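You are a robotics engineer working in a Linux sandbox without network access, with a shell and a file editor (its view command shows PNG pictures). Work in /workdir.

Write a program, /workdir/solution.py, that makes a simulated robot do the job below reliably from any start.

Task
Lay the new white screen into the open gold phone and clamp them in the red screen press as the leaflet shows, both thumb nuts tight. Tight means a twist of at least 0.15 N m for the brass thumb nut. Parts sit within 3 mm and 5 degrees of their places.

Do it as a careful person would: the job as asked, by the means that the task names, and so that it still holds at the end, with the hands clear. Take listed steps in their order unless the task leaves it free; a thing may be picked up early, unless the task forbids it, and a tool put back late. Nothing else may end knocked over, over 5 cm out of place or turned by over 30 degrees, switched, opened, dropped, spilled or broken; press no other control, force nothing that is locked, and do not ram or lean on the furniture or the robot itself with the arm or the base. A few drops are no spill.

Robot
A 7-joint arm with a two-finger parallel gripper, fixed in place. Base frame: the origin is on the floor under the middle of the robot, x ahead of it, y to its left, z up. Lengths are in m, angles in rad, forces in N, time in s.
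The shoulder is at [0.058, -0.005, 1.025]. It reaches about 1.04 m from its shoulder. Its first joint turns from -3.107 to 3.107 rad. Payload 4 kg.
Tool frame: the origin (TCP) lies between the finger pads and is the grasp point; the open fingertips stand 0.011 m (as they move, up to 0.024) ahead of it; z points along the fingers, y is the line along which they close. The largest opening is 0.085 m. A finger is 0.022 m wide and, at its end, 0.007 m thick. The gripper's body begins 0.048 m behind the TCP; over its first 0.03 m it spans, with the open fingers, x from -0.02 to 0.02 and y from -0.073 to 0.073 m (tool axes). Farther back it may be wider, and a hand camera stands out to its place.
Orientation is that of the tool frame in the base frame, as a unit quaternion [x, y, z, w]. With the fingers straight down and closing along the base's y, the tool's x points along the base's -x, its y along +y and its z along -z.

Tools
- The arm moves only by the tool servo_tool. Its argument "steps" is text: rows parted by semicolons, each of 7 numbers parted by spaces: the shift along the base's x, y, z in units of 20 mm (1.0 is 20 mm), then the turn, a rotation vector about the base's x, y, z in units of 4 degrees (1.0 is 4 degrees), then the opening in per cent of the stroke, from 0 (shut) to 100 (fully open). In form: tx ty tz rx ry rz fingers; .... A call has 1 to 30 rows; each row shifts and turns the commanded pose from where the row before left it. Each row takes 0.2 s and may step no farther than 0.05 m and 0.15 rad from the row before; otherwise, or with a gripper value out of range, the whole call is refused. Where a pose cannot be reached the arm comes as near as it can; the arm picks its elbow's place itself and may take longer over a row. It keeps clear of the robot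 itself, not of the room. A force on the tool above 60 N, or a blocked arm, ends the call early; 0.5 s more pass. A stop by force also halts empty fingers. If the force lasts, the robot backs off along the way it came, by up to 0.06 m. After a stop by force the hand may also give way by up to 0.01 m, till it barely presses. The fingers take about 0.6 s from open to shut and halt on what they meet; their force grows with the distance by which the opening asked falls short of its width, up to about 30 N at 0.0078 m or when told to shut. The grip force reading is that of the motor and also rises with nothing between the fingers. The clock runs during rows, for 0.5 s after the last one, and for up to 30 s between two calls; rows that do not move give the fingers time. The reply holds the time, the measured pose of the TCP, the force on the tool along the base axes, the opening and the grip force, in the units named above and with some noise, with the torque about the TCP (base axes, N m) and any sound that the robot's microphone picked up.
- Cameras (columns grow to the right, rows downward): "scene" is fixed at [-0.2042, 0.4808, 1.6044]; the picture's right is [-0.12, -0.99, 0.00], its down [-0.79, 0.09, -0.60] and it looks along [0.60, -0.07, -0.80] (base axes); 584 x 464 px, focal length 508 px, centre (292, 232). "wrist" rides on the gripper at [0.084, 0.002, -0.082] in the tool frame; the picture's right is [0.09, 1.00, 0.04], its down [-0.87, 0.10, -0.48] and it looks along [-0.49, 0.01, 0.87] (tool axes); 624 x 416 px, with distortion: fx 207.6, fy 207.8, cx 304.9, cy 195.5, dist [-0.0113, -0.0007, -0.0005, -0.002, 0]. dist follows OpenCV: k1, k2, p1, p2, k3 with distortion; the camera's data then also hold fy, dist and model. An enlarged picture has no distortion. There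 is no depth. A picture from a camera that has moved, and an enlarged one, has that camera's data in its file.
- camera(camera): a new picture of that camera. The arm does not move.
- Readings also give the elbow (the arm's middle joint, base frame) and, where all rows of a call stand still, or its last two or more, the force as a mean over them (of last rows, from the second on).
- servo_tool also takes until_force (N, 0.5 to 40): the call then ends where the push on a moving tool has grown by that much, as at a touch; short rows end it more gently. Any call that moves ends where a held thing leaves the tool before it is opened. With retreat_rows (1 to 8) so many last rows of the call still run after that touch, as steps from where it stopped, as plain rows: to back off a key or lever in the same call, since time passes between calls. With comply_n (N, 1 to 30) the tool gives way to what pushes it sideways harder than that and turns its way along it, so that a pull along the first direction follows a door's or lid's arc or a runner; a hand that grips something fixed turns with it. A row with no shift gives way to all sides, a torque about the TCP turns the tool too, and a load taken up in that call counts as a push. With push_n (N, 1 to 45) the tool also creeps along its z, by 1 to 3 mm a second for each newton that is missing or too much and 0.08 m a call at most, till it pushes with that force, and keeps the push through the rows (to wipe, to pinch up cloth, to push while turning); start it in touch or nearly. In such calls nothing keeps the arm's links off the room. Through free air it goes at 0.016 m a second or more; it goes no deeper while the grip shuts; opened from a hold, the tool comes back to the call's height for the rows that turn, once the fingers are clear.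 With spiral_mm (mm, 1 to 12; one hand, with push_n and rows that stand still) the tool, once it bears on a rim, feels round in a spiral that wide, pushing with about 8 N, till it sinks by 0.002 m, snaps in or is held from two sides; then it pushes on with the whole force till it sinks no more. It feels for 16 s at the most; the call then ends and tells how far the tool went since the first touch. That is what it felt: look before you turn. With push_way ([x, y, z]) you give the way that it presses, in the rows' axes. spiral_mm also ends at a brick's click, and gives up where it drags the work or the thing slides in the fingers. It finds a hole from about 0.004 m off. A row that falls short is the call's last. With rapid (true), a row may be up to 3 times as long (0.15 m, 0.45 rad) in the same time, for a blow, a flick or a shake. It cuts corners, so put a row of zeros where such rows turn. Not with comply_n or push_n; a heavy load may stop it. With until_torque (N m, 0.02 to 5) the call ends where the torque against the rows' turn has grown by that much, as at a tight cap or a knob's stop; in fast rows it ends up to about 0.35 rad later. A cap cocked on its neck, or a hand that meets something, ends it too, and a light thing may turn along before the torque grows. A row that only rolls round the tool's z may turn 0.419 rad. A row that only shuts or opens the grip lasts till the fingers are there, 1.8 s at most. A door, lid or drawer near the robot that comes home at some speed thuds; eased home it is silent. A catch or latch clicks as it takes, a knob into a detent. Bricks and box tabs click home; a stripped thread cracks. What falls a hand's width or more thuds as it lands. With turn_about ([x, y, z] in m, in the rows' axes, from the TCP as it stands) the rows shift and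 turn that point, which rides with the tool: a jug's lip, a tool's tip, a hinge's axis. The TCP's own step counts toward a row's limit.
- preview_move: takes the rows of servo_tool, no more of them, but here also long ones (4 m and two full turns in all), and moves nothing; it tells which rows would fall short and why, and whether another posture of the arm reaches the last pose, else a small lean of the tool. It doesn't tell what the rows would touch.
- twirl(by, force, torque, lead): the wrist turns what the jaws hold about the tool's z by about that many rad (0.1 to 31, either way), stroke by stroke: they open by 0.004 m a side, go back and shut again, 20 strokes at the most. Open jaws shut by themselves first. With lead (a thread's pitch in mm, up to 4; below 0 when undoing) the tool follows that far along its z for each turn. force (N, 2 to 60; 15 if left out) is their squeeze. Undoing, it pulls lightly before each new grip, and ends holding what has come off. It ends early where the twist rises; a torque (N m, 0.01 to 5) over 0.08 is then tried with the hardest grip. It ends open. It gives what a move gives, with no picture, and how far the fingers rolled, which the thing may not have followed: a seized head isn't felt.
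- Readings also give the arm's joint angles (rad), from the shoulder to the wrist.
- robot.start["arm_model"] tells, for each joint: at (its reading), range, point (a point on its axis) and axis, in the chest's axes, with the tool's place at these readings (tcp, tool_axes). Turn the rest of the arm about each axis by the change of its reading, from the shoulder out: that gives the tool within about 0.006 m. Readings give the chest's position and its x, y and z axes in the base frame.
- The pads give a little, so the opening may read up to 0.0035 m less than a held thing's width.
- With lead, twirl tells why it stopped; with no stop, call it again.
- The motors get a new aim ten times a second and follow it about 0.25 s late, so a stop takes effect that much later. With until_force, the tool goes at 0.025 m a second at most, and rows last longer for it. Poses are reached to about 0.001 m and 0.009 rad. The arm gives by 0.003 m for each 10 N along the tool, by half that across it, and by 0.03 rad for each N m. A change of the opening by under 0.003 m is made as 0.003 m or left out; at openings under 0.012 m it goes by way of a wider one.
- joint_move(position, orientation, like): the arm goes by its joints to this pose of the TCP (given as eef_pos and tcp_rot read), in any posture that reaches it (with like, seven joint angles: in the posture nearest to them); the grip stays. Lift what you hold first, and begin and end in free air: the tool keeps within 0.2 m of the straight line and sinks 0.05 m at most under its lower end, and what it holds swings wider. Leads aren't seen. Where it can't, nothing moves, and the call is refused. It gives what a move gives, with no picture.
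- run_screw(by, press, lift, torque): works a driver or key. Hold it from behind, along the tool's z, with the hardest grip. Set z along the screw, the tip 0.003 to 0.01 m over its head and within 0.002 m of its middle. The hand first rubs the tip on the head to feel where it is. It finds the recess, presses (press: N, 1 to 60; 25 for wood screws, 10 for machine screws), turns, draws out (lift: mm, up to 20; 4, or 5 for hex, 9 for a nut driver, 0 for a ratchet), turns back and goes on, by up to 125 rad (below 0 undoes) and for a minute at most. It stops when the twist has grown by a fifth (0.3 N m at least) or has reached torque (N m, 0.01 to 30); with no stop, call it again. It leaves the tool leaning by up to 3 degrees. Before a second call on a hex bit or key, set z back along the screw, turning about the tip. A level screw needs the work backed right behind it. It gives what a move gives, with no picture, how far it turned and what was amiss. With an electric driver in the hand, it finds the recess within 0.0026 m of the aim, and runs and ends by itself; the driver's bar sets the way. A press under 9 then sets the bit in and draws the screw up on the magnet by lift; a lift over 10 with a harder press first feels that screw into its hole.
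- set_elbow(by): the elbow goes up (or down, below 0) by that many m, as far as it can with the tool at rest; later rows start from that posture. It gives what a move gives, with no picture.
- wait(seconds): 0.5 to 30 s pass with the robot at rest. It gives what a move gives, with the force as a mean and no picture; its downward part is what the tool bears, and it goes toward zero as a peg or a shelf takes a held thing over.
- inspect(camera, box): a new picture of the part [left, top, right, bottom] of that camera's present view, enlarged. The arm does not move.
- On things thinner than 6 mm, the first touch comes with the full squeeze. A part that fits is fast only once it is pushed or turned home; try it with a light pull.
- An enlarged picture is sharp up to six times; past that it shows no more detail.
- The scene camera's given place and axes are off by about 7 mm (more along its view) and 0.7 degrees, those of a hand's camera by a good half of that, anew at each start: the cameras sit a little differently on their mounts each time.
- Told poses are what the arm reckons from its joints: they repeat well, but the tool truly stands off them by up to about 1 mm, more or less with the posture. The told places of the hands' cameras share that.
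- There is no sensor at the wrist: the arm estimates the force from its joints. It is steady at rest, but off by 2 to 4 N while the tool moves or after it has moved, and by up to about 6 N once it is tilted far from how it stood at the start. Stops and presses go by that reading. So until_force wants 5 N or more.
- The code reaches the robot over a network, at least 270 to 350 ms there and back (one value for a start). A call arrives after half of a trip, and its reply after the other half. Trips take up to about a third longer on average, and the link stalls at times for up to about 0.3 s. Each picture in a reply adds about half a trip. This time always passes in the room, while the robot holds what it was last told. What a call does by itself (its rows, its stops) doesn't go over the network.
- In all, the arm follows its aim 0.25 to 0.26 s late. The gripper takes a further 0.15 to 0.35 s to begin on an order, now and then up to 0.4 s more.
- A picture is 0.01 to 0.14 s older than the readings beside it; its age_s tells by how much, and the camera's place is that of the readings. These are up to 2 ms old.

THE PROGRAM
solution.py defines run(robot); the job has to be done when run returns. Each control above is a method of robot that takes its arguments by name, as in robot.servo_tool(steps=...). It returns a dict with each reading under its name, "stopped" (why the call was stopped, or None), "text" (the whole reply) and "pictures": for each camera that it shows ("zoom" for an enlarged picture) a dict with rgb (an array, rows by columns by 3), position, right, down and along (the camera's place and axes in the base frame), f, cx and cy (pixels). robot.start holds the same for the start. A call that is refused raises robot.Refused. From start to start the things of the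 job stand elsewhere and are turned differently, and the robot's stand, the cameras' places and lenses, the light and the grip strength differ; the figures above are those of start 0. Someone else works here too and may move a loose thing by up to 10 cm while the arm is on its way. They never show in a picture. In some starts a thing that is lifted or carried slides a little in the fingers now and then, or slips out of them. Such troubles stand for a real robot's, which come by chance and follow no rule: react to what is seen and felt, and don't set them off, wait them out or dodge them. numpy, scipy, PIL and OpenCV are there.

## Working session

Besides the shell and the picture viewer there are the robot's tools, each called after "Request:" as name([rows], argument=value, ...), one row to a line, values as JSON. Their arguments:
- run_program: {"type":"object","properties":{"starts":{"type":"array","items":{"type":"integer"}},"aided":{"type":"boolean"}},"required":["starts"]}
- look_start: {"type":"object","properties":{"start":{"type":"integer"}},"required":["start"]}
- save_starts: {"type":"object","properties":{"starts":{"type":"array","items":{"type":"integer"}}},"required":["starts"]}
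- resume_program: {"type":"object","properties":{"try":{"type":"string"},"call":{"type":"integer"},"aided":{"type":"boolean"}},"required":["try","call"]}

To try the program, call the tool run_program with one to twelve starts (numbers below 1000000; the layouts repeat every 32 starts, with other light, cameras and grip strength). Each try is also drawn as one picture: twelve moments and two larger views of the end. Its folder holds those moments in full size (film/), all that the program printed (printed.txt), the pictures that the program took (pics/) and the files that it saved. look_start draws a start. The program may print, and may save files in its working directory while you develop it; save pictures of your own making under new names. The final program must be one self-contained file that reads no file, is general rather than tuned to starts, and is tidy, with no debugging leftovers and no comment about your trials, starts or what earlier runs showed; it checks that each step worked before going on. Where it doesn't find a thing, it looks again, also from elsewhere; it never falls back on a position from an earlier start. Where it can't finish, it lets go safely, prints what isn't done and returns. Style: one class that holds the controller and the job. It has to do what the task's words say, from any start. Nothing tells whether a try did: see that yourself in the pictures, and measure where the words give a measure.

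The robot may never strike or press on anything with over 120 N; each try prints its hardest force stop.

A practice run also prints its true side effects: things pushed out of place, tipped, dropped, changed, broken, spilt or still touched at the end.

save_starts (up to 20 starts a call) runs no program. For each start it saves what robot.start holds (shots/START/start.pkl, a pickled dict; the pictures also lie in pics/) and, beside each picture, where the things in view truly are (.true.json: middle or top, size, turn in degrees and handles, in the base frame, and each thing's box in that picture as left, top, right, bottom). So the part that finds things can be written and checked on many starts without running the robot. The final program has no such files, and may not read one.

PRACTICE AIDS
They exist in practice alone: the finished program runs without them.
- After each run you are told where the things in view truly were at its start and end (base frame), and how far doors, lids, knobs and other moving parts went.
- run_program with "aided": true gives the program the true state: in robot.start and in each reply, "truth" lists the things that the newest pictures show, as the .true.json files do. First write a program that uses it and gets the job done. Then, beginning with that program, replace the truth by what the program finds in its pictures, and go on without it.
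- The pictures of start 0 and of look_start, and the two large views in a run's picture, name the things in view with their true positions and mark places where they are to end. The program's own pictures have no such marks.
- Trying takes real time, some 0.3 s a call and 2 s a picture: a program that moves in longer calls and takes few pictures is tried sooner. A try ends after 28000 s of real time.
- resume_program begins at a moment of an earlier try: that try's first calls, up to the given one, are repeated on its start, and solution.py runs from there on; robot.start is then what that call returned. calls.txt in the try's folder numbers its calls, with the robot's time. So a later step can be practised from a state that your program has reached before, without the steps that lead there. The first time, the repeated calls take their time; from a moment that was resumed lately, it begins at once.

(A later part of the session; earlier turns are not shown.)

Request:
run_program(starts=[0], aided=true)

```text
start 0: the program ran to its end; ended at 141 s after 95 calls; force stops 0; side effects: none; picture: runs/005_start0/film.png
truly, at the start (base frame, m): green silicone mould middle [0.275, 0.553, 0.779], turned 45.0 degrees; open gold phone middle [0.482, 0.322, 0.777], turned 61.0 degrees; new white screen middle [0.156, 0.675, 0.775], turned 33.0 degrees; blue foam pad middle [0.197, 0.607, 0.778], turned 23.0 degrees; silver pressure plate middle [0.549, 0.275, 0.777], turned -128.0 degrees; yellow cross bar middle [0.344, 0.403, 0.778], turned -45.0 degrees; white washer middle [0.624, 0.26, 0.776], turned -36.0 degrees; white washer middle [0.651, 0.224, 0.776], turned 120.0 degrees; brass thumb nut middle [0.666, 0.325, 0.769], turned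 -169.0 degrees; brass thumb nut middle [0.613, 0.086, 0.769], turned -10.0 degrees; water bottle cap middle [0.773, 0.27, 0.928], turned -43.0 degrees; water bottle middle [0.773, 0.27, 0.847], turned -43.0 degrees
truly, at the end (base frame, m): green silicone mould middle [0.275, 0.553, 0.779], turned 45.0 degrees; open gold phone middle [0.482, 0.322, 0.777], turned 61.0 degrees; new white screen middle [0.156, 0.675, 0.775], turned 33.0 degrees; blue foam pad middle [0.197, 0.607, 0.778], turned 23.0 degrees; silver pressure plate middle [0.549, 0.275, 0.777], turned -128.0 degrees; yellow cross bar middle [0.344, 0.403, 0.778], turned -45.0 degrees; white washer middle [0.624, 0.26, 0.776], turned -36.0 degrees; white washer middle [0.651, 0.224, 0.776], turned 120.0 degrees; brass thumb nut middle [0.666, 0.325, 0.769], turned -169.0 degrees; brass thumb nut middle [0.613, 0.086, 0.769], turned -10.0 degrees; water bottle cap middle [0.773, 0.27, 0.928], turned -43.0 degrees; water bottle middle [0.773, 0.27, 0.847], turned -43.0 degrees; screen cloth middle [0.735, 0.409, 0.762], its own corners [[0.627, 0.407, 0.762], [0.734, 0.305, 0.762], [0.838, 0.41, 0.762], [0.731, 0.511, 0.762]], 100% lying open; ultrasonic bath start key middle [0.882, 0.417, 0.811], slid to -0.0 (shut 0.0, open 0.001); red screen press middle [0.404, 0.464, 0.806], turned -45.0 degrees; long black board middle [0.384, 0.444, 0.768], turned -45.0 degrees
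truly, parts that move: UV lamp start key slides from 0 (shut) to 1 (open) mm: -0 at the start, -0 to -0 on the way, -0 at the end; warming plate switch turns from -14 (shut) to 14 (open) degrees: -14 at the start, -14 to -14 on the way, -14 at the end; warming plate dial turns from 0 (shut) to 180 (open) degrees: 106.6 at the start, 106.6 to 106.6 on the way, 106.6 at the end; ultrasonic bath start key slides from 0 (shut) to 1 (open) mm: -0 at the start, -0 to -0 on the way, -0 at the end; ultrasonic bath lid turns from 0 (shut) to 105 (open) degrees: -0 at the start, -0 to -0 on the way, -0 at the end
07] None
go err [ 0.4 -0.3 -0.6] [-0.  -2.8 -0. ] 121.9 [0.6244, 0.2597, 0.8954] [0.707, 0.707, -0.001, -0.001] F [0.1, -1.4, -0.1] M [0.24, 0.08, -0.14] w 0.0851 0.1 [0.281, 0.901, -0.36, 0.988, 0.29, 1.299, 0.981] None
go err [-0.1  0.9 -0.3] [ 2.8 -0.  -2.8] 123.4 [0.6239, 0.2609, 0.8357] [0.706, 0.708, -0.001, 0.001] F [0.2, 0.4, 1.3] M [0.11, 0.07, 0.09] w 0.0851 0.0 [0.283, 0.958, -0.344, 1.068, 0.307, 1.162, 0.96] None
go err [-0.2 -0.3  0.7] [0.  2.8 7.1] 125.1 [0.6238, 0.2597, 0.8967] [0.71, 0.705, 0.001, 0.001] F [0.6, -1.5, -0.6] M [0.33, -0.01, -0.02] w 0.0851 0.0 [0.283, 0.892, -0.354, 0.998, 0.286, 1.29, 0.972] None
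go err [-0.3 -0.1  0.2] [ 0.   2.8 -2.8] 126.3 [0.6507, 0.2239, 0.8962] [0.706, 0.708, 0.001, 0.001] F [0.6, -0.6, 0.5] M [0.2, 0.19, -0.01] w 0.0851 0.1 [0.222, 0.923, -0.354, 0.935, 0.29, 1.323, 1.059] None
go err [ 0.   0.  -0.6] [-1.4 -1.4 -1.4] 127.7 [0.651, 0.224, 0.8354] [0.707, 0.708, 0.0, -0.001] F [0.6, -0.1, 0.1] M [0.06, 0.03, 0.01] w 0.0851 0.1 [0.218, 0.984, -0.342, 1.011, 0.304, 1.192, 1.044] None
go err [-0.2  0.3  0.4] [-1.4 -1.4 -2.8] 129.6 [0.6508, 0.2243, 0.8964] [0.706, 0.708, 0.0, -0.001] F [0.0, -0.2, -0.5] M [0.13, 0.08, 0.17] w 0.0851 0.0 [0.222, 0.925, -0.353, 0.929, 0.286, 1.328, 1.063] None
go err [ 1.  -1.1 -0.2] [7.1 1.4 1.4] 131.0 [0.667, 0.3239, 0.8888] [0.708, 0.707, -0.002, 0.003] F [-0.7, -1.3, -0.1] M [0.31, -0.02, -0.04] w 0.0851 0.0 [0.422, 1.121, -0.319, 0.515, 0.293, 1.534, 0.991] None
go err [-0.8  0.9  0. ] [-2.8 -2.8 -2.8] 132.4 [0.6652, 0.3259, 0.829] [0.706, 0.708, 0.0, -0.002] F [0.4, -0.4, 0.2] M [0.2, 0.05, 0.1] w 0.0851 0.2 [0.405, 1.15, -0.318, 0.646, 0.291, 1.374, 0.974] None
go err [-0.1  0.6  0. ] [-4.2 -1.4  8.5] 134.1 [0.6659, 0.3256, 0.889] [0.71, 0.704, 0.001, -0.002] F [-0.4, 0.2, 0.0] M [0.03, 0.05, -0.14] w 0.0851 0.0 [0.419, 1.114, -0.318, 0.529, 0.281, 1.52, 0.986] None
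go err [ 0.2  0.6 -0.5] [ 2.8 -0.  -0. ] 137.1 [0.6132, 0.0866, 0.8885] [0.707, 0.707, -0.001, 0.001] F [0.2, 0.5, 0.5] M [-0.05, -0.1, 0.0] w 0.0851 0.0 [-0.047, 0.764, -0.382, 1.3, 0.29, 1.131, 1.21] None
go err [ 0.2 -0.9  1. ] [ 0.  0. -0.] 139.2 [0.6132, 0.0851, 0.83] [0.707, 0.707, 0.0, 0.0] F [0.6, -0.7, 0.1] M [0.26, 0.11, -0.04] w 0.0851 0.0 [-0.044, 0.834, -0.361, 1.368, 0.318, 0.995, 1.189] None
go err [-0.9  0.3 -0.5] [ 0.  0. -0.] 140.9 [0.6121, 0.0863, 0.8885] [0.707, 0.707, 0.0, 0.0] F [0.6, -1.3, -0.5] M [0.21, 0.1, 0.0] w 0.0851 0.1 [-0.051, 0.761, -0.382, 1.306, 0.29, 1.127, 1.21] None
```

```bash
cd /workdir; sed -n 1,42p runs/005_start0/printed.txt | cut -c1-230; python3 - <<'E'
import pickle,cv2,numpy as np
D=[pickle.load(open(f'shots/{s}/start.pkl','rb')) for s in range(32)]
for d in D[::4]: print(d['joint angles'], d['pictures']['wrist'].get('dist'))
print(set(d['pictures']['wrist'].get('model') for d in D),set(d['pictures']['scene'].get('model') for d in D))
L=pickle.load(open('runs/005_start0/log.pkl','rb'))
print([(i,l['tag']) for i,l in enumerate(L)])
print([t for t in L[0]['truth'] if 'press' in t['name'].split() or 'board' in t['name'] or 'leaf' in t['name']])
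def mont(idx,name,n=3):
    a=[cv2.resize(L[i]['pic']['rgb'][:,:,::-1],(624,416)) for i in idx]
    while len(a)%n: a.append(0*a[0])
    cv2.imwrite(name,np.vstack([np.hstack(a[i:i+n]) for i in range(0,len(a),n)]))
mont([11,12,16,17,18,19,20,21,22,24,26,27],'v/a.png')
E
```

```text
go err [-0.2  0.1 -0.7] [3.4 2.9 3.1] 2.9 [0.3614, 0.4217, 0.9793] [0.384, 0.923, -0.001, 0.002] F [-0.3, -0.9, 0.2] M [0.13, -0.09, -0.1] w 0.0851 0.0 [0.579, 0.642, -0.677, 1.316, 0.401, 1.321, 1.096] None
1.98 times; it has an f, cx and cy of its own dict_keys(['stopped', 'text', '1.98 times; it has an f, cx and cy of its own', 'truth', 'pictures'])
go err [-0.2 -0.3  0.6] [-2.6 -1.1  0.5] 5.5 [0.3755, 0.4354, 0.8806] [0.383, 0.924, 0.001, -0.001] F [-0.9, -0.8, -1.2] M [0.19, -0.06, 0.0] w 0.0851 0.2 [0.6, 0.778, -0.623, 1.403, 0.473, 1.108, 1.059] None
go err [-0.1 -0.7 -0.9] [ 0.8 -1.8 -0.5] 9.3 [0.3756, 0.435, 0.8791] [-0.383, 0.924, 0.0, -0.001] F [0.1, -1.0, -0.4] M [0.22, -0.09, -0.08] w 0.0851 0.2 [0.449, 0.918, -0.995, 1.395, 0.778, 1.246, 2.421] None
go err [-0.   1.2  0.1] [-0.2 -3.2  0.5] 13.3 [0.3757, 0.4369, 0.9001] [0.377, 0.91, -0.161, -0.068] F [0.3, -0.5, -2.0] M [0.11, 0.06, -0.09] w 0.0851 0.0 [0.707, 1.014, -0.6, 0.876, 0.382, 1.695, 1.196] None
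go err [-0.  -0.1 -0.3] [-1.8 -0.8 -0.5] 17.2 [0.3757, 0.4356, 0.8797] [0.924, 0.383, 0.0, -0.001] F [0.8, -1.1, 1.7] M [0.13, -0.01, 0.15] w 0.0851 0.1 [0.801, 0.707, -0.243, 1.408, 0.178, 1.047, -0.293] None
go err [-0.4 -0.4 -0.5] [-2.3 -5.5 -1.4] 21.1 [0.3753, 0.4353, 0.8795] [0.924, -0.382, -0.003, 0.0] F [0.8, 0.0, 0.3] M [0.2, 0.13, -0.01] w 0.0851 0.2 [1.033, 0.689, 0.164, 1.424, -0.127, 1.04, -1.625] None
go err [ 0.3  0.8 -0.4] [ 0.2 -0.   0.7] 23.4 [0.3336, 0.4789, 0.8996] [0.902, -0.374, 0.2, 0.083] F [-0.8, -0.5, -0.4] M [0.1, -0.25, 0.11] w 0.0851 0.1 [1.429, 0.848, 0.353, 1.161, 0.145, 1.337, -2.0] None
go err [ 0.6 -0.6 -0.2] [-4.5  0.3 -0.5] 27.3 [0.3763, 0.4351, 0.9598] [0.924, 0.383, 0.001, -0.002] F [0.0, 0.5, -0.7] M [-0.08, -0.15, -0.04] w 0.0851 0.1 [0.831, 0.616, -0.192, 1.29, 0.115, 1.241, -0.241] None
go err [-0.  -0.1 -0.4] [-5.6  2.2  1.9] 31.2 [0.4181, 0.3932, 0.8996] [0.374, 0.902, 0.086, -0.2] F [0.9, -0.7, 0.7] M [0.19, 0.14, 0.07] w 0.0851 0.1 [0.171, 0.853, -0.794, 1.4, 0.147, 1.075, 1.522] None
go err [-0.3  0.4  0.5] [ 2.4 -2.   0.7] 33.9 [0.3471, 0.4644, 0.9205] [0.377, 0.91, -0.068, 0.16] F [0.2, -0.3, -0.4] M [0.15, -0.18, 0.09] w 0.0851 0.0 [0.995, 0.799, -0.407, 1.189, 0.592, 1.426, 0.887] None
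go err [ 0.1 -0.3 -0.2] [ 2.6  1.1 -1.4] 36.0 [0.4041, 0.4637, 0.8798] [0.382, 0.924, -0.001, 0.001] F [0.8, -0.9, -1.2] M [0.19, 0.01, -0.15] w 0.0851 0.0 [0.668, 0.846, -0.539, 1.227, 0.431, 1.183, 1.138] None
go err [0.1 0.1 0.6] [-1.8  0.8  0.5] 37.2 [0.4041, 0.4641, 0.8206] [0.383, 0.924, 0.001, 0.0] F [1.1, -0.4, -0.5] M [0.14, 0.12, 0.14] w 0.0851 0.1 [0.674, 0.915, -0.513, 1.295, 0.464, 1.047, 1.108] None
go err [-0.5 -0.2 -0.7] [-1.8  0.8  0.5] 40.0 [0.4035, 0.4638, 0.8153] [0.383, 0.924, 0.001, 0.0] F [0.1, -0.6, -0.1] M [0.04, 0.0, 0.09] w 0.0851 0.0 [0.674, 0.92, -0.51, 1.302, 0.468, 1.037, 1.105] None
go err [ 0.2  0.5 12.2] [4.5 0.3 0.5] 44.4 [0.4042, 0.4645, 0.7922] [0.383, 0.924, -0.002, 0.001] F [-0.3, -0.9, 0.7] M [0.16, -0.05, 0.05] w 0.0851 0.4 [0.684, 0.956, -0.496, 1.306, 0.482, 1.002, 1.096] stopped in row 15: the for
wait 45.7 [0.4032, 0.4635, 0.7923] [0.383, 0.924, -0.003, 0.001] F [0.2, -0.2, -0.4] M [0.03, 0.05, 0.02] w 0.0851 0.5 [0.684, 0.955, -0.496, 1.311, 0.482, 1.0, 1.094] None
1mm 47.1 [0.4032, 0.4636, 0.7921] [0.383, 0.924, -0.002, 0.001] F [0.1, -0.3, 1.2] M [0.1, 0.0, 0.04] w 0.0851 0.3 [0.682, 0.953, -0.494, 1.314, 0.482, 0.997, 1.093] None
1mm 48.5 [0.4034, 0.4638, 0.792] [0.383, 0.924, -0.001, 0.0] F [-0.3, -1.0, 3.2] M [0.11, 0.04, 0.05] w 0.0857 0.5 [0.682, 0.953, -0.494, 1.314, 0.482, 0.995, 1.093] None
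go err [ 0.   0.1 -1.9] [ 6.3 -0.4  0.5] 49.5 [0.404, 0.4641, 0.8141] [0.383, 0.924, -0.003, 0.001] F [-0.9, -1.5, -0.8] M [0.15, -0.24, -0.19] w 0.0851 0.1 [0.679, 0.927, -0.506, 1.29, 0.468, 1.047, 1.107] None
go err [ 0.4  0.  -0.4] [-2.6 -1.1  0.5] 51.4 [0.4044, 0.464, 0.8156] [0.383, 0.924, 0.001, -0.001] F [-0.2, -2.1, -1.2] M [0.31, -0.19, -0.18] w 0.0604 0.1 [0.674, 0.92, -0.51, 1.3, 0.466, 1.037, 1.107] None
go err [ 0.5 -0.1 20.3] [-0.8 -1.8  0.5] 54.6 [0.4045, 0.4639, 0.8003] [0.383, 0.924, 0.0, -0.001] F [0.0, 0.7, 1.2] M [-0.21, -0.06, -0.1] w 0.0604 0.5 [0.677, 0.942, -0.501, 1.309, 0.476, 1.007, 1.1] stopped in row 10: the force
wait 56.0 [0.4047, 0.4641, 0.8003] [0.383, 0.924, 0.001, -0.001] F [0.2, 0.9, 0.6] M [-0.18, -0.06, -0.08] w 0.0604 0.1 [0.677, 0.941, -0.501, 1.309, 0.476, 1.005, 1.1] None
1mm 57.4 [0.4047, 0.4641, 0.8002] [0.383, 0.924, 0.0, -0.001] F [0.3, 1.1, 2.7] M [-0.24, -0.04, -0.09] w 0.0604 0.2 [0.677, 0.942, -0.501, 1.307, 0.476, 1.009, 1.101] None
1mm 58.8 [0.4048, 0.4642, 0.8002] [0.383, 0.924, 0.0, 0.0] F [0.1, 0.8, 4.9] M [-0.31, -0.05, -0.09] w 0.0604 1.0 [0.679, 0.942, -0.501, 1.306, 0.476, 1.011, 1.101] None
go err [-0.7 -0.2 -2. ] [-2.6 -1.1  0.5] 59.8 [0.4033, 0.4638, 0.814] [0.383, 0.924, 0.001, -0.001] F [0.9, -0.4, 0.5] M [0.19, 0.03, -0.19] w 0.06 0.0 [0.674, 0.92, -0.508, 1.306, 0.468, 1.031, 1.105] None
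go err [ 0.  -0.5 -0. ] [-2.6 -1.1  0.5] 61.6 [0.404, 0.4635, 0.816] [0.383, 0.924, 0.001, -0.001] F [0.5, -0.5, 0.2] M [0.15, 0.0, -0.17] w 0.03 0.0 [0.674, 0.918, -0.51, 1.302, 0.466, 1.035, 1.107] None
go err [-0.1 -0.5 24.9] [-0.8 -1.8  0.5] 64.9 [0.4039, 0.4635, 0.8049] [0.383, 0.924, 0.0, -0.001] F [0.8, -0.3, 0.9] M [0.08, 0.16, -0.13] w 0.0304 0.5 [0.675, 0.934, -0.503, 1.309, 0.473, 1.016, 1.101] stopped in row 10: the for
wait 66.2 [0.404, 0.4637, 0.805] [0.383, 0.924, 0.001, -0.001] F [1.0, -0.1, 0.3] M [0.11, 0.13, -0.14] w 0.0304 0.2 [0.675, 0.934, -0.503, 1.309, 0.473, 1.014, 1.101] None
1mm 67.6 [0.4041, 0.4638, 0.8049] [0.383, 0.924, 0.001, -0.001] F [0.9, -0.2, 2.5] M [0.06, 0.17, -0.13] w 0.0304 0.5 [0.677, 0.935, -0.503, 1.307, 0.473, 1.016, 1.101] None
1mm 69.0 [0.4041, 0.4638, 0.8049] [0.383, 0.924, 0.0, 0.0] F [0.7, -0.5, 4.3] M [0.03, 0.17, -0.14] w 0.0304 0.7 [0.677, 0.935, -0.503, 1.306, 0.473, 1.018, 1.101] None
go err [-0.2  0.4 -2.4] [0.  0.  0.5] 70.0 [0.4038, 0.4644, 0.8136] [0.383, 0.924, 0.0, 0.0] F [-0.2, 0.1, -1.0] M [0.03, -0.06, -0.05] w 0.03 0.0 [0.677, 0.923, -0.508, 1.299, 0.466, 1.035, 1.105] None
go err [ 0.2  0.  -0.2] [0.  0.  0.5] 71.9 [0.4042, 0.464, 0.8158] [0.383, 0.924, 0.0, 0.0] F [-0.1, 0.1, -0.1] M [0.12, -0.04, -0.01] w 0.0 22.9 [0.675, 0.922, -0.508, 1.297, 0.466, 1.04, 1.108] None
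go err [ 0.  -0.9 25.3] [ 1.8 -0.8  0.5] 74.9 [0.404, 0.4631, 0.8053] [0.383, 0.924, -0.001, 0.0] F [-0.4, -1.0, 0.6] M [0.16, -0.09, 0.02] w 0.0 22.8 [0.675, 0.934, -0.503, 1.307, 0.471, 1.019, 1.103] stopped in row 8: the force 
wait 76.2 [0.4041, 0.4634, 0.8053] [0.383, 0.924, 0.0, 0.0] F [-0.3, -0.7, 0.0] M [0.16, -0.07, 0.03] w 0.0 22.8 [0.675, 0.934, -0.503, 1.307, 0.471, 1.018, 1.103] None
1mm 77.6 [0.4041, 0.4634, 0.8053] [0.383, 0.924, 0.0, 0.0] F [-0.5, -0.9, 2.4] M [0.15, -0.08, 0.04] w 0.0 20.3 [0.677, 0.934, -0.503, 1.306, 0.473, 1.018, 1.103] None
1mm 79.0 [0.4041, 0.4634, 0.8053] [0.383, 0.924, 0.0, 0.0] F [-0.8, -1.5, 4.1] M [0.15, -0.07, 0.06] w 0.0 19.7 [0.677, 0.934, -0.503, 1.306, 0.473, 1.018, 1.103] None
go err [ 0.6  0.6 -1.8] [0.  0.  0.5] 80.1 [0.4046, 0.4646, 0.8142] [0.383, 0.924, 0.0, 0.0] F [-0.8, -1.6, -0.8] M [0.36, -0.16, 0.01] w 0.0 22.9 [0.675, 0.923, -0.508, 1.297, 0.466, 1.037, 1.107] None
go err [-0.6 -0.2  0.1] [-3.7  1.5 -1.4] 81.6 [0.4034, 0.4638, 0.9001] [0.382, 0.924, 0.002, 0.0] F [-0.5, 0.0, -1.0] M [-0.12, -0.1, -0.02] w 0.0851 0.0 [0.665, 0.819, -0.546, 1.208, 0.415, 1.22, 1.148] None
go err [ 0.4 -0.4 -0.6] [-1.1 -2.6  1.4] 85.0 [0.2754, 0.5526, 0.8984] [0.924, 0.382, -0.001, -0.001] F [-0.1, -0.2, 0.2] M [0.1, -0.09, 0.08] w 0.0851 0.1 [1.119, 0.801, -0.161, 1.14, 0.119, 1.21, -0.489] None
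go err [-0.3 -0.3  0.3] [-2.9 -3.4 -0.5] 86.5 [0.2747, 0.5527, 0.8393] [0.924, 0.383, -0.001, -0.002] F [0.5, -1.2, -1.0] M [0.34, 0.06, -0.01] w 0.0851 0.0 [1.121, 0.864, -0.154, 1.216, 0.129, 1.07, -0.497] None
go err [ 0.   0.4 -0.5] [ 3.4 -2.9 -0.5] 88.2 [0.275, 0.5534, 0.8985] [0.924, 0.383, -0.002, 0.001] F [0.2, 0.3, -0.9] M [0.03, 0.02, -0.01] w 0.0851 0.1 [1.122, 0.803, -0.159, 1.134, 0.12, 1.215, -0.49] None
go err [ 0.3 -0.1  0.3] [-4.5 -0.3  1.3] 90.6 [0.4823, 0.3219, 0.8973] [0.862, 0.507, 0.001, -0.002] F [0.0, -1.3, -0.8] M [0.22, 0.14, 0.0] w 0.0851 0.1 [0.508, 0.67, -0.241, 1.417, 0.164, 1.073, 0.288] None
[-0.44, 0.614, -0.934, 1.386, 0.49, 1.384, 2.648] [-0.0113 -0.0007 -0.0005 -0.002   0.    ]
[-0.525, 0.456, -1.283, 1.363, 0.436, 1.634, 2.443] [ 0.0039 -0.0007  0.0017  0.0003  0.    ]
[-0.822, 0.524, -1.471, 1.442, 0.522, 1.632, 2.545] [-0.0662  0.0168 -0.0005 -0.0036  0.    ]
[1.662, 0.164, -0.037, 1.566, 0.005, 1.412, 1.442] [-0.0685  0.037   0.0001  0.      0.    ]
[1.353, 0.38, -0.049, 1.478, 0.019, 1.283, 1.738] [ 0.0025  0.0003 -0.0001 -0.0001  0.    ]
[1.059, 0.284, -0.047, 1.419, 0.014, 1.44, 2.035] [-0.0022 -0.0037  0.0013  0.0011  0.    ]
[1.204, 0.265, -0.017, 1.709, 0.005, 1.166, 1.918] [0.0082 0.0022 0.0001 0.0001 0.    ]
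[1.272, 0.332, -0.094, 1.461, 0.031, 1.349, 1.773] [-0.0694  0.0179 -0.0003 -0.0006  0.    ]
{'radial'} {None}
[(0, 'c'), (1, 'full'), (2, 'c'), (3, 'c'), (4, 'c'), (5, 'c'), (6, 'c'), (7, 'c'), (8, 'c'), (9, 'c'), (10, 'c'), (11, 'press'), (12, 'full'), (13, 'fing'), (14, 'fing'), (15, 'fing'), (16, 'fing'), (17, 'green silicone mould'), (18, 'open gold phone'), (19, 'new white screen'), (20, 'blue foam pad'), (21, 'silver pressure plate'), (22, 'yellow cross bar'), (23, 'full'), (24, 'white washer'), (25, 'white washer'), (26, 'brass thumb nut'), (27, 'brass thumb nut')]
[{'name': 'red screen press', 'centre': [0.404, 0.464, 0.806], 'size': [0.2, 0.095, 0.078], 'yaw': -45.0, 'tilt': 0, 'foot_top_z': [0.767, 0.845]}, {'name': 'long black board', 'centre': [0.384, 0.444, 0.768], 'size': [0.754, 0.162, 0.013], 'yaw': -45.0, 'tilt': 0, 'foot_top_z': [0.761, 0.774]}, {'name': 'leaflet', 'centre': [0.493, 0.602, 0.894], 'size': [0.42, 0.193, 0.265], 'yaw': -45.0, 'tilt': 0, 'foot_top_z': [0.761, 1.027]}]
```

View /workdir/v/a.png

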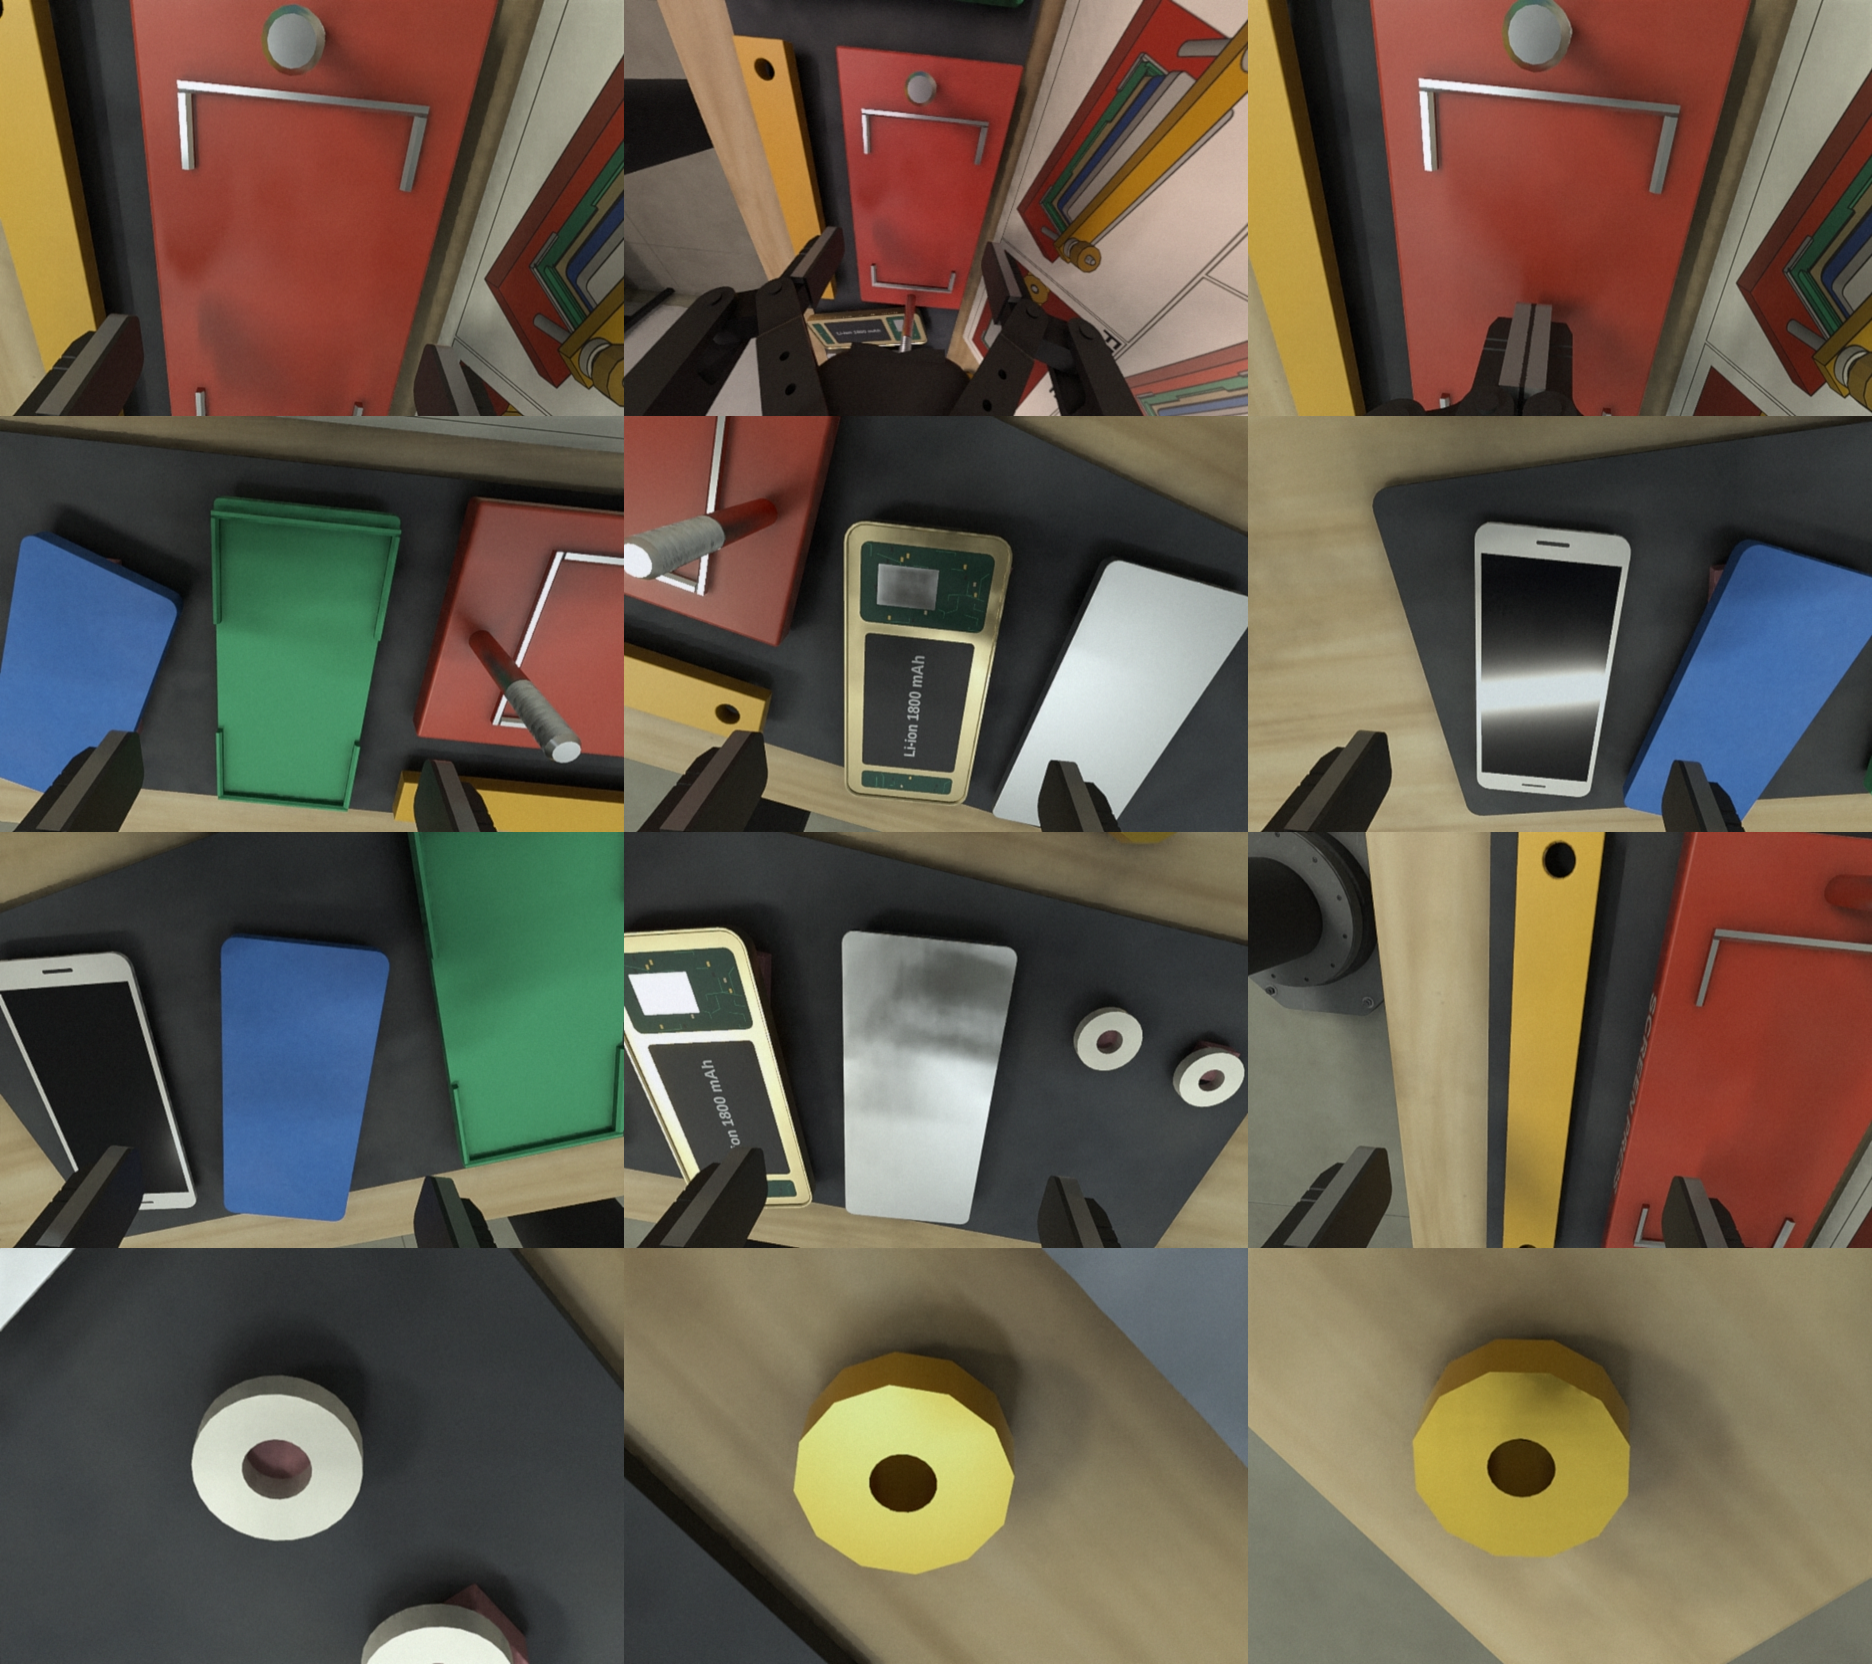

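```bash
cd /workdir; cat > dev/ba.py <<'E'
import pickle,cv2,numpy as np,itertools
from scipy.spatial.transform import Rotation as Ro
from scipy.optimize import least_squares
np.set_printoptions(suppress=True,precision=3,linewidth=180)
def cam(p,x):
    R=np.stack([p['right'],p['down'],p['along']],1); R=Ro.from_matrix(R).as_matrix()
    return p['position']+R@x[:3], R@Ro.from_rotvec(x[3:6]).as_matrix()
def rays(p,uv,x):
    o,R=cam(p,x); f=p['f']*(1+(x[6] if len(x)>6 else 0)); d=np.c_[(uv[:,0]-p['cx']+.5)/f,(uv[:,1]-p['cy']+.5)/f,np.ones(len(uv))]@R.T
    return o,d/np.linalg.norm(d,axis=1)[:,None]
def proj(p,X,x):
    o,R=cam(p,x); q=(X-o)@R
    return np.stack([q[...,0]/q[...,2]*p['f']+p['cx']-.5,q[...,1]/q[...,2]*p['f']+p['cy']-.5],-1)
def rect(p,x,c,yaw,hw,hh,res):
    a,b=np.meshgrid(np.arange(-hw,hw+res/2,res),np.arange(hh,-hh-res/2,-res)); cs,sn=np.cos(yaw),np.sin(yaw)
    X=np.stack([c[0]+cs*a-sn*b,c[1]+sn*a+cs*b,0*a+c[2]],-1); uv=proj(p,X,x).astype(np.float32)
    return cv2.remap(p['rgb'],uv[...,0],uv[...,1],cv2.INTER_CUBIC),uv
def ba(P,c):
    sift=cv2.SIFT_create(contrastThreshold=0.02); F=[]
    for p in P:
        im,uv=rect(p,np.zeros(6),c,0,.25,.25,.0006)
        k,d=sift.detectAndCompute(cv2.cvtColor(im,cv2.COLOR_RGB2GRAY),cv2.erode((im.sum(2)>0).astype(np.uint8),np.ones((9,9))))
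        pt=np.float32([q.pt for q in k])-.25; ok=np.array([q.size<8 for q in k])
        F.append((cv2.remap(uv,pt[:,:1],pt[:,1:],cv2.INTER_LINEAR)[:,0][ok],d[ok]))
    M=[]
    def gap(i,j,a,b,x,e=None):
        o,d=rays(P[i],a,x);o2,d2=rays(P[j],b,x); n=np.cross(d,d2); return n@(o2-o)/np.linalg.norm(n,axis=1)
    for i,j in itertools.combinations(range(len(P)),2):
        m=[a for a,b in cv2.BFMatcher().knnMatch(F[i][1],F[j][1],2) if a.distance<.7*b.distance]
        if len(m)<5: continue
        a=F[i][0][[q.queryIdx for q in m]];b=F[j][0][[q.trainIdx for q in m]]
        ok=abs(gap(i,j,a,b,np.zeros(6)))<.012; M.append((i,j,a[ok],b[ok]))
    for n in (7,6):
      x=np.zeros(n)
      for s in (2e-3,5e-4,2e-4):
        r=least_squares(lambda x:np.concatenate([gap(*m,x) for m in M]),x,loss='cauchy',f_scale=s,x_scale=1e-3); x=r.x
      print(x*1e3,len(r.fun),np.median(abs(r.fun))*1e3)
    print([(m[0],m[1],len(m[2]),round(float(np.median(gap(*m,x))*1e3),2)) for m in M if len(m[2])>15])
    return x
if __name__=='__main__':
    L=pickle.load(open('runs/005_start0/log.pkl','rb'))
    x=ba([l['pic'] for l in L if l['tag']=='c'],[.404,.464,.778])
    T={t['name']:t for t in L[0]['truth']}
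    o=[]
    for i in (17,18,19):
        t=T[L[i]['tag']]; o.append(rect(L[i]['pic'],x,t['centre'][:2]+[t['foot_top_z'][1]],np.radians(t['yaw']),.08,.04,.0002)[0])
    o.append(rect(L[11]['pic'],x,[.404-.03*.707,.464+.03*.707,.7835],np.radians(135),.08,.04,.0002)[0])
    a=np.vstack([np.hstack(o[:2]),np.hstack(o[2:])])
    b=np.vstack([np.hstack([cv2.resize(L[i]['pic']['rgb'],(534,356),interpolation=cv2.INTER_AREA) for i in r]) for r in ((2,3,4),(5,9,10))])
    cv2.imwrite('v/a.png',np.vstack([a,b])[:,:,::-1])
E
python3 dev/ba.py
```

```text
[ 1.954 -2.125 -4.766  4.923  3.667 -2.316 -0.831] 958 0.4886921584357697
[ 1.951 -2.115 -4.885  5.     3.674 -2.336] 958 0.4949899615481256
[(0, 1, 67, 0.19), (0, 3, 35, 0.3), (0, 4, 26, -0.21), (0, 5, 24, -0.08), (0, 6, 59, 0.07), (0, 7, 29, -0.3), (0, 8, 45, -0.26), (0, 9, 62, 0.07), (1, 3, 44, 0.02), (1, 6, 26, 0.13), (1, 8, 18, 0.68), (1, 9, 44, -0.19), (2, 8, 18, -0.46), (3, 4, 17, 0.01), (3, 7, 23, -0.22), (3, 9, 18, 0.19), (4, 7, 34, -0.19), (5, 6, 38, -0.2), (6, 8, 65, -0.07), (7, 9, 30, 0.0)]
```

View /workdir/v/a.png

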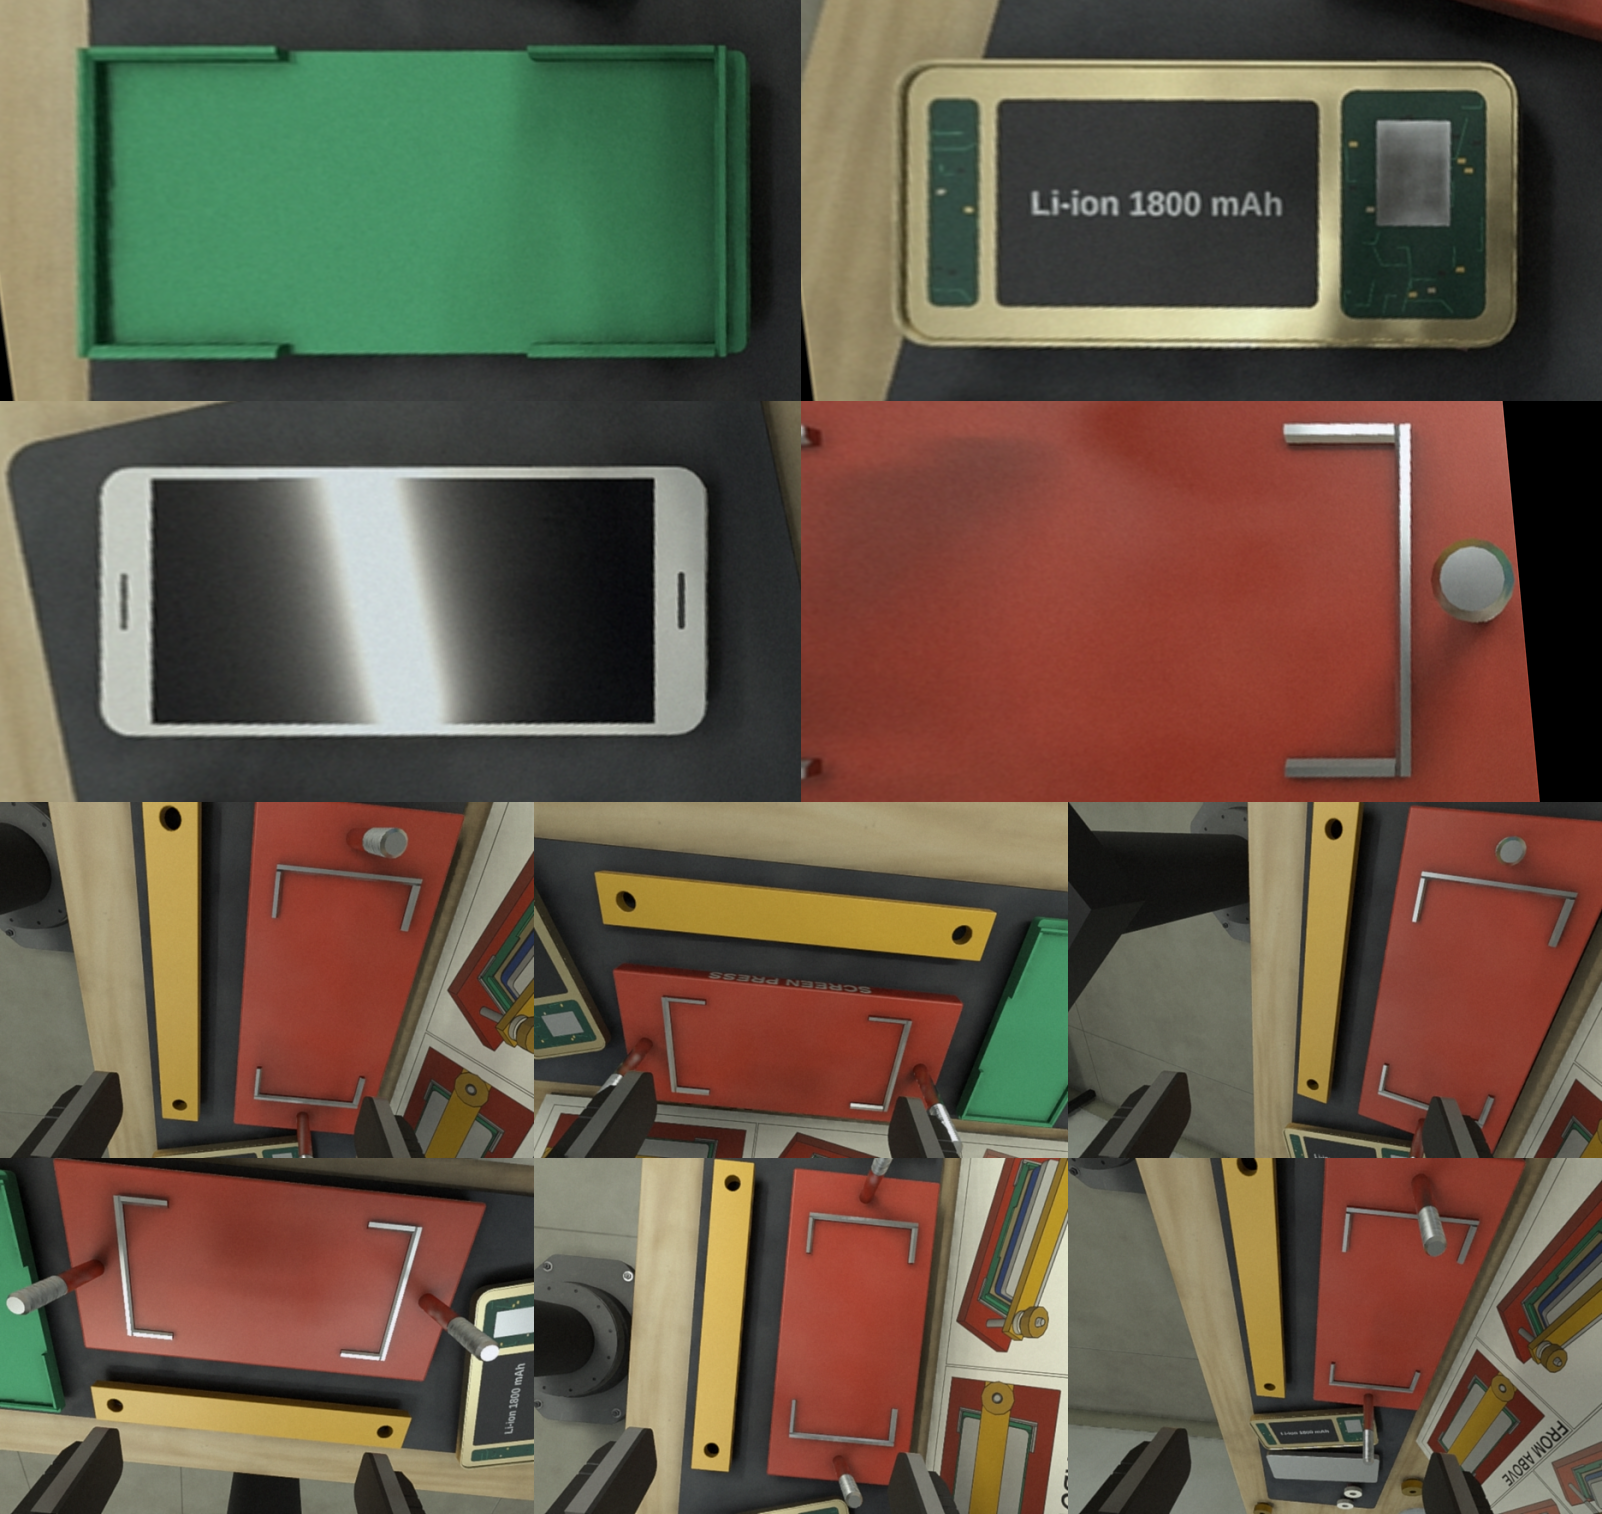

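```bash
cd /workdir; cat > dev/rel.py <<'E'
import json,pickle,numpy as np,cv2,sys
sys.path.insert(0,'dev')
from ba import proj
np.set_printoptions(suppress=True,linewidth=200,precision=0)
ims=[]
for s in range(32):
    T=json.load(open(f'shots/{s}/pics/000_scene.true.json'))['things']; N={t['name']:t for t in T}
    k=N['yellow cross bar']['size'][0]/.2
    if 'red screen press' in N: a=np.radians(N['red screen press']['yaw'])
    else: a=np.radians(N['green silicone mould']['yaw']-90)
    R=np.array([[np.cos(a),-np.sin(a)],[np.sin(a),np.cos(a)]])
    c=np.array(N['red screen press']['centre'][:2]) if 'red screen press' in N else np.array(N['yellow cross bar']['centre'][:2])+R@[0,.026+.06*k]
    f=lambda t:((np.array(t['centre'][:2])-c)@R*1e3).round().astype(int).tolist()
    print(s,round(k,2),'red screen press' in N,*[(t['name'].split()[-1][:4]+str(f(t))).replace(' ','') for t in T if t['name'].split()[-1] in('leaflet','bottle','nut','bar','mould','board','screen')])
    p=pickle.load(open(f'shots/{s}/start.pkl','rb'))['pictures']['scene']
    u,h=np.meshgrid(np.linspace(-.06,.1,200),np.linspace(.25,.15,125)); z0=N['green silicone mould']['foot_top_z'][0]-.013
    X=np.concatenate([c+np.stack([u,.064+.51*h],-1)@R.T,(z0+h)[...,None]],-1); uv=proj(p,X,np.zeros(6)).astype(np.float32)
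    im=cv2.remap(p['rgb'],uv[...,0],uv[...,1],cv2.INTER_CUBIC); ims.append(np.clip(im*(220/np.percentile(im,80)),0,255).astype(np.uint8))
cv2.imwrite('v/a.png',np.vstack([np.hstack(ims[i:i+8]) for i in range(0,32,8)])[:,:,::-1])
E
python3 dev/rel.py
```

```text
0 1.0 False moul[-155,-29] scre[-325,-27] bar[0,-86] nut[283,87] nut[414,-120] bott[397,123]
1 0.89 False moul[-148,-20] scre[-316,-16] bar[0,-79] nut[305,-81] nut[348,59] bott[408,136]
2 0.99 False moul[-153,-30] scre[-327,-32] bar[0,-86] nut[135,-132] nut[338,-130]
3 0.97 False moul[-169,-25] scre[-339,-27] bar[0,-84] nut[293,-122] nut[127,-127]
4 0.9 True moul[-158,-28] scre[-339,-26] bar[23,-85] nut[357,-119] nut[314,87] boar[0,-29]
5 1.03 False moul[-156,-30] scre[-330,-31] bar[0,-88] nut[201,-138] nut[295,62] bott[420,138]
6 0.99 True moul[-153,-30] scre[-320,-29] bar[1,-87] nut[204,-132] nut[396,-13] boar[0,-28] leaf[-36,160]
7 0.92 True moul[-159,-30] scre[-331,-28] bar[0,-85] nut[358,-85] nut[401,83] bott[404,216] boar[0,-29]
8 0.91 False moul[-152,-23] scre[-327,-19] bar[0,-81] nut[427,54] nut[175,-132]
9 1.01 False moul[-159,-28] scre[-337,-28] bar[0,-87] nut[383,56] nut[-32,-138]
10 0.9 True moul[-156,-28] scre[-330,-24] bar[0,-87] nut[326,-122] nut[355,93] boar[0,-28] leaf[-34,162]
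11 0.99 False moul[-149,-28] scre[-317,-31] bar[0,-85] nut[423,58] nut[161,-136]
12 0.99 False moul[-155,-26] scre[-328,-29] bar[0,-85] nut[296,-106] nut[428,-96]
13 0.88 True moul[-150,-28] scre[-314,-25] bar[-13,-89] nut[424,-94] nut[395,93] boar[-1,-28] leaf[-35,162]
14 0.99 False moul[-158,-30] scre[-334,-36] bar[0,-86] nut[399,99] nut[311,-92] boar[0,-29]
15 0.9 False moul[-157,-23] scre[-335,-25] bar[0,-80] nut[127,-124] nut[375,-73]
16 0.94 True moul[-151,-29] scre[-318,-24] bar[0,-88] nut[319,-79] nut[420,-26] boar[0,-29] leaf[-34,160]
17 0.96 True moul[-150,-29] scre[-320,-32] bar[0,-87] nut[337,-78] nut[417,85] boar[1,-29]
18 0.9 True moul[-154,-29] scre[-319,-27] bar[0,-85] nut[403,61] nut[348,-88] boar[-1,-28] leaf[-36,161]
19 1.02 True moul[-153,-32] scre[-319,-36] bar[9,-93] nut[236,-134] nut[257,83] boar[0,-30] leaf[-37,160]
20 0.94 True moul[-157,-30] scre[-335,-29] bar[0,-89] nut[395,-95] nut[262,53] boar[0,-30] leaf[-34,160]
21 1.0 False moul[-149,-29] scre[-312,-33] bar[0,-86] nut[250,85] nut[384,78]
22 0.88 True moul[-156,-28] scre[-327,-31] bar[24,-84] nut[351,88] nut[413,92] boar[0,-28]
23 0.98 True moul[-153,-28] scre[-319,-31] bar[0,-84] nut[330,97] nut[373,36] boar[1,-28] leaf[-35,162]
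24 0.94 True moul[-152,-27] scre[-322,-26] bar[23,-85] nut[253,84] nut[407,-74] boar[0,-28] leaf[-34,162]
25 0.98 True moul[-149,-30] scre[-317,-33] bar[0,-89] nut[409,15] nut[293,-72] boar[0,-30] leaf[-35,160]
26 0.94 True moul[-149,-29] scre[-315,-25] bar[1,-86] nut[409,-37] nut[409,27] boar[0,-28] leaf[-35,161]
27 1.01 True moul[-157,-29] scre[-328,-32] bar[0,-84] nut[244,72] nut[321,36] boar[1,-28] leaf[-36,161]
28 0.9 True moul[-148,-29] scre[-314,-35] bar[-9,-93] nut[401,-63] nut[324,-131] boar[0,-29]
29 0.99 True moul[-157,-28] scre[-334,-23] bar[0,-87] nut[416,62] nut[379,-49] boar[0,-29]
30 0.99 True moul[-155,-28] scre[-328,-28] bar[-11,-82] nut[238,92] nut[331,37] boar[0,-28]
31 0.98 True moul[-154,-28] scre[-323,-27] bar[1,-83] nut[-12,-131] nut[359,-50] boar[1,-28]
```

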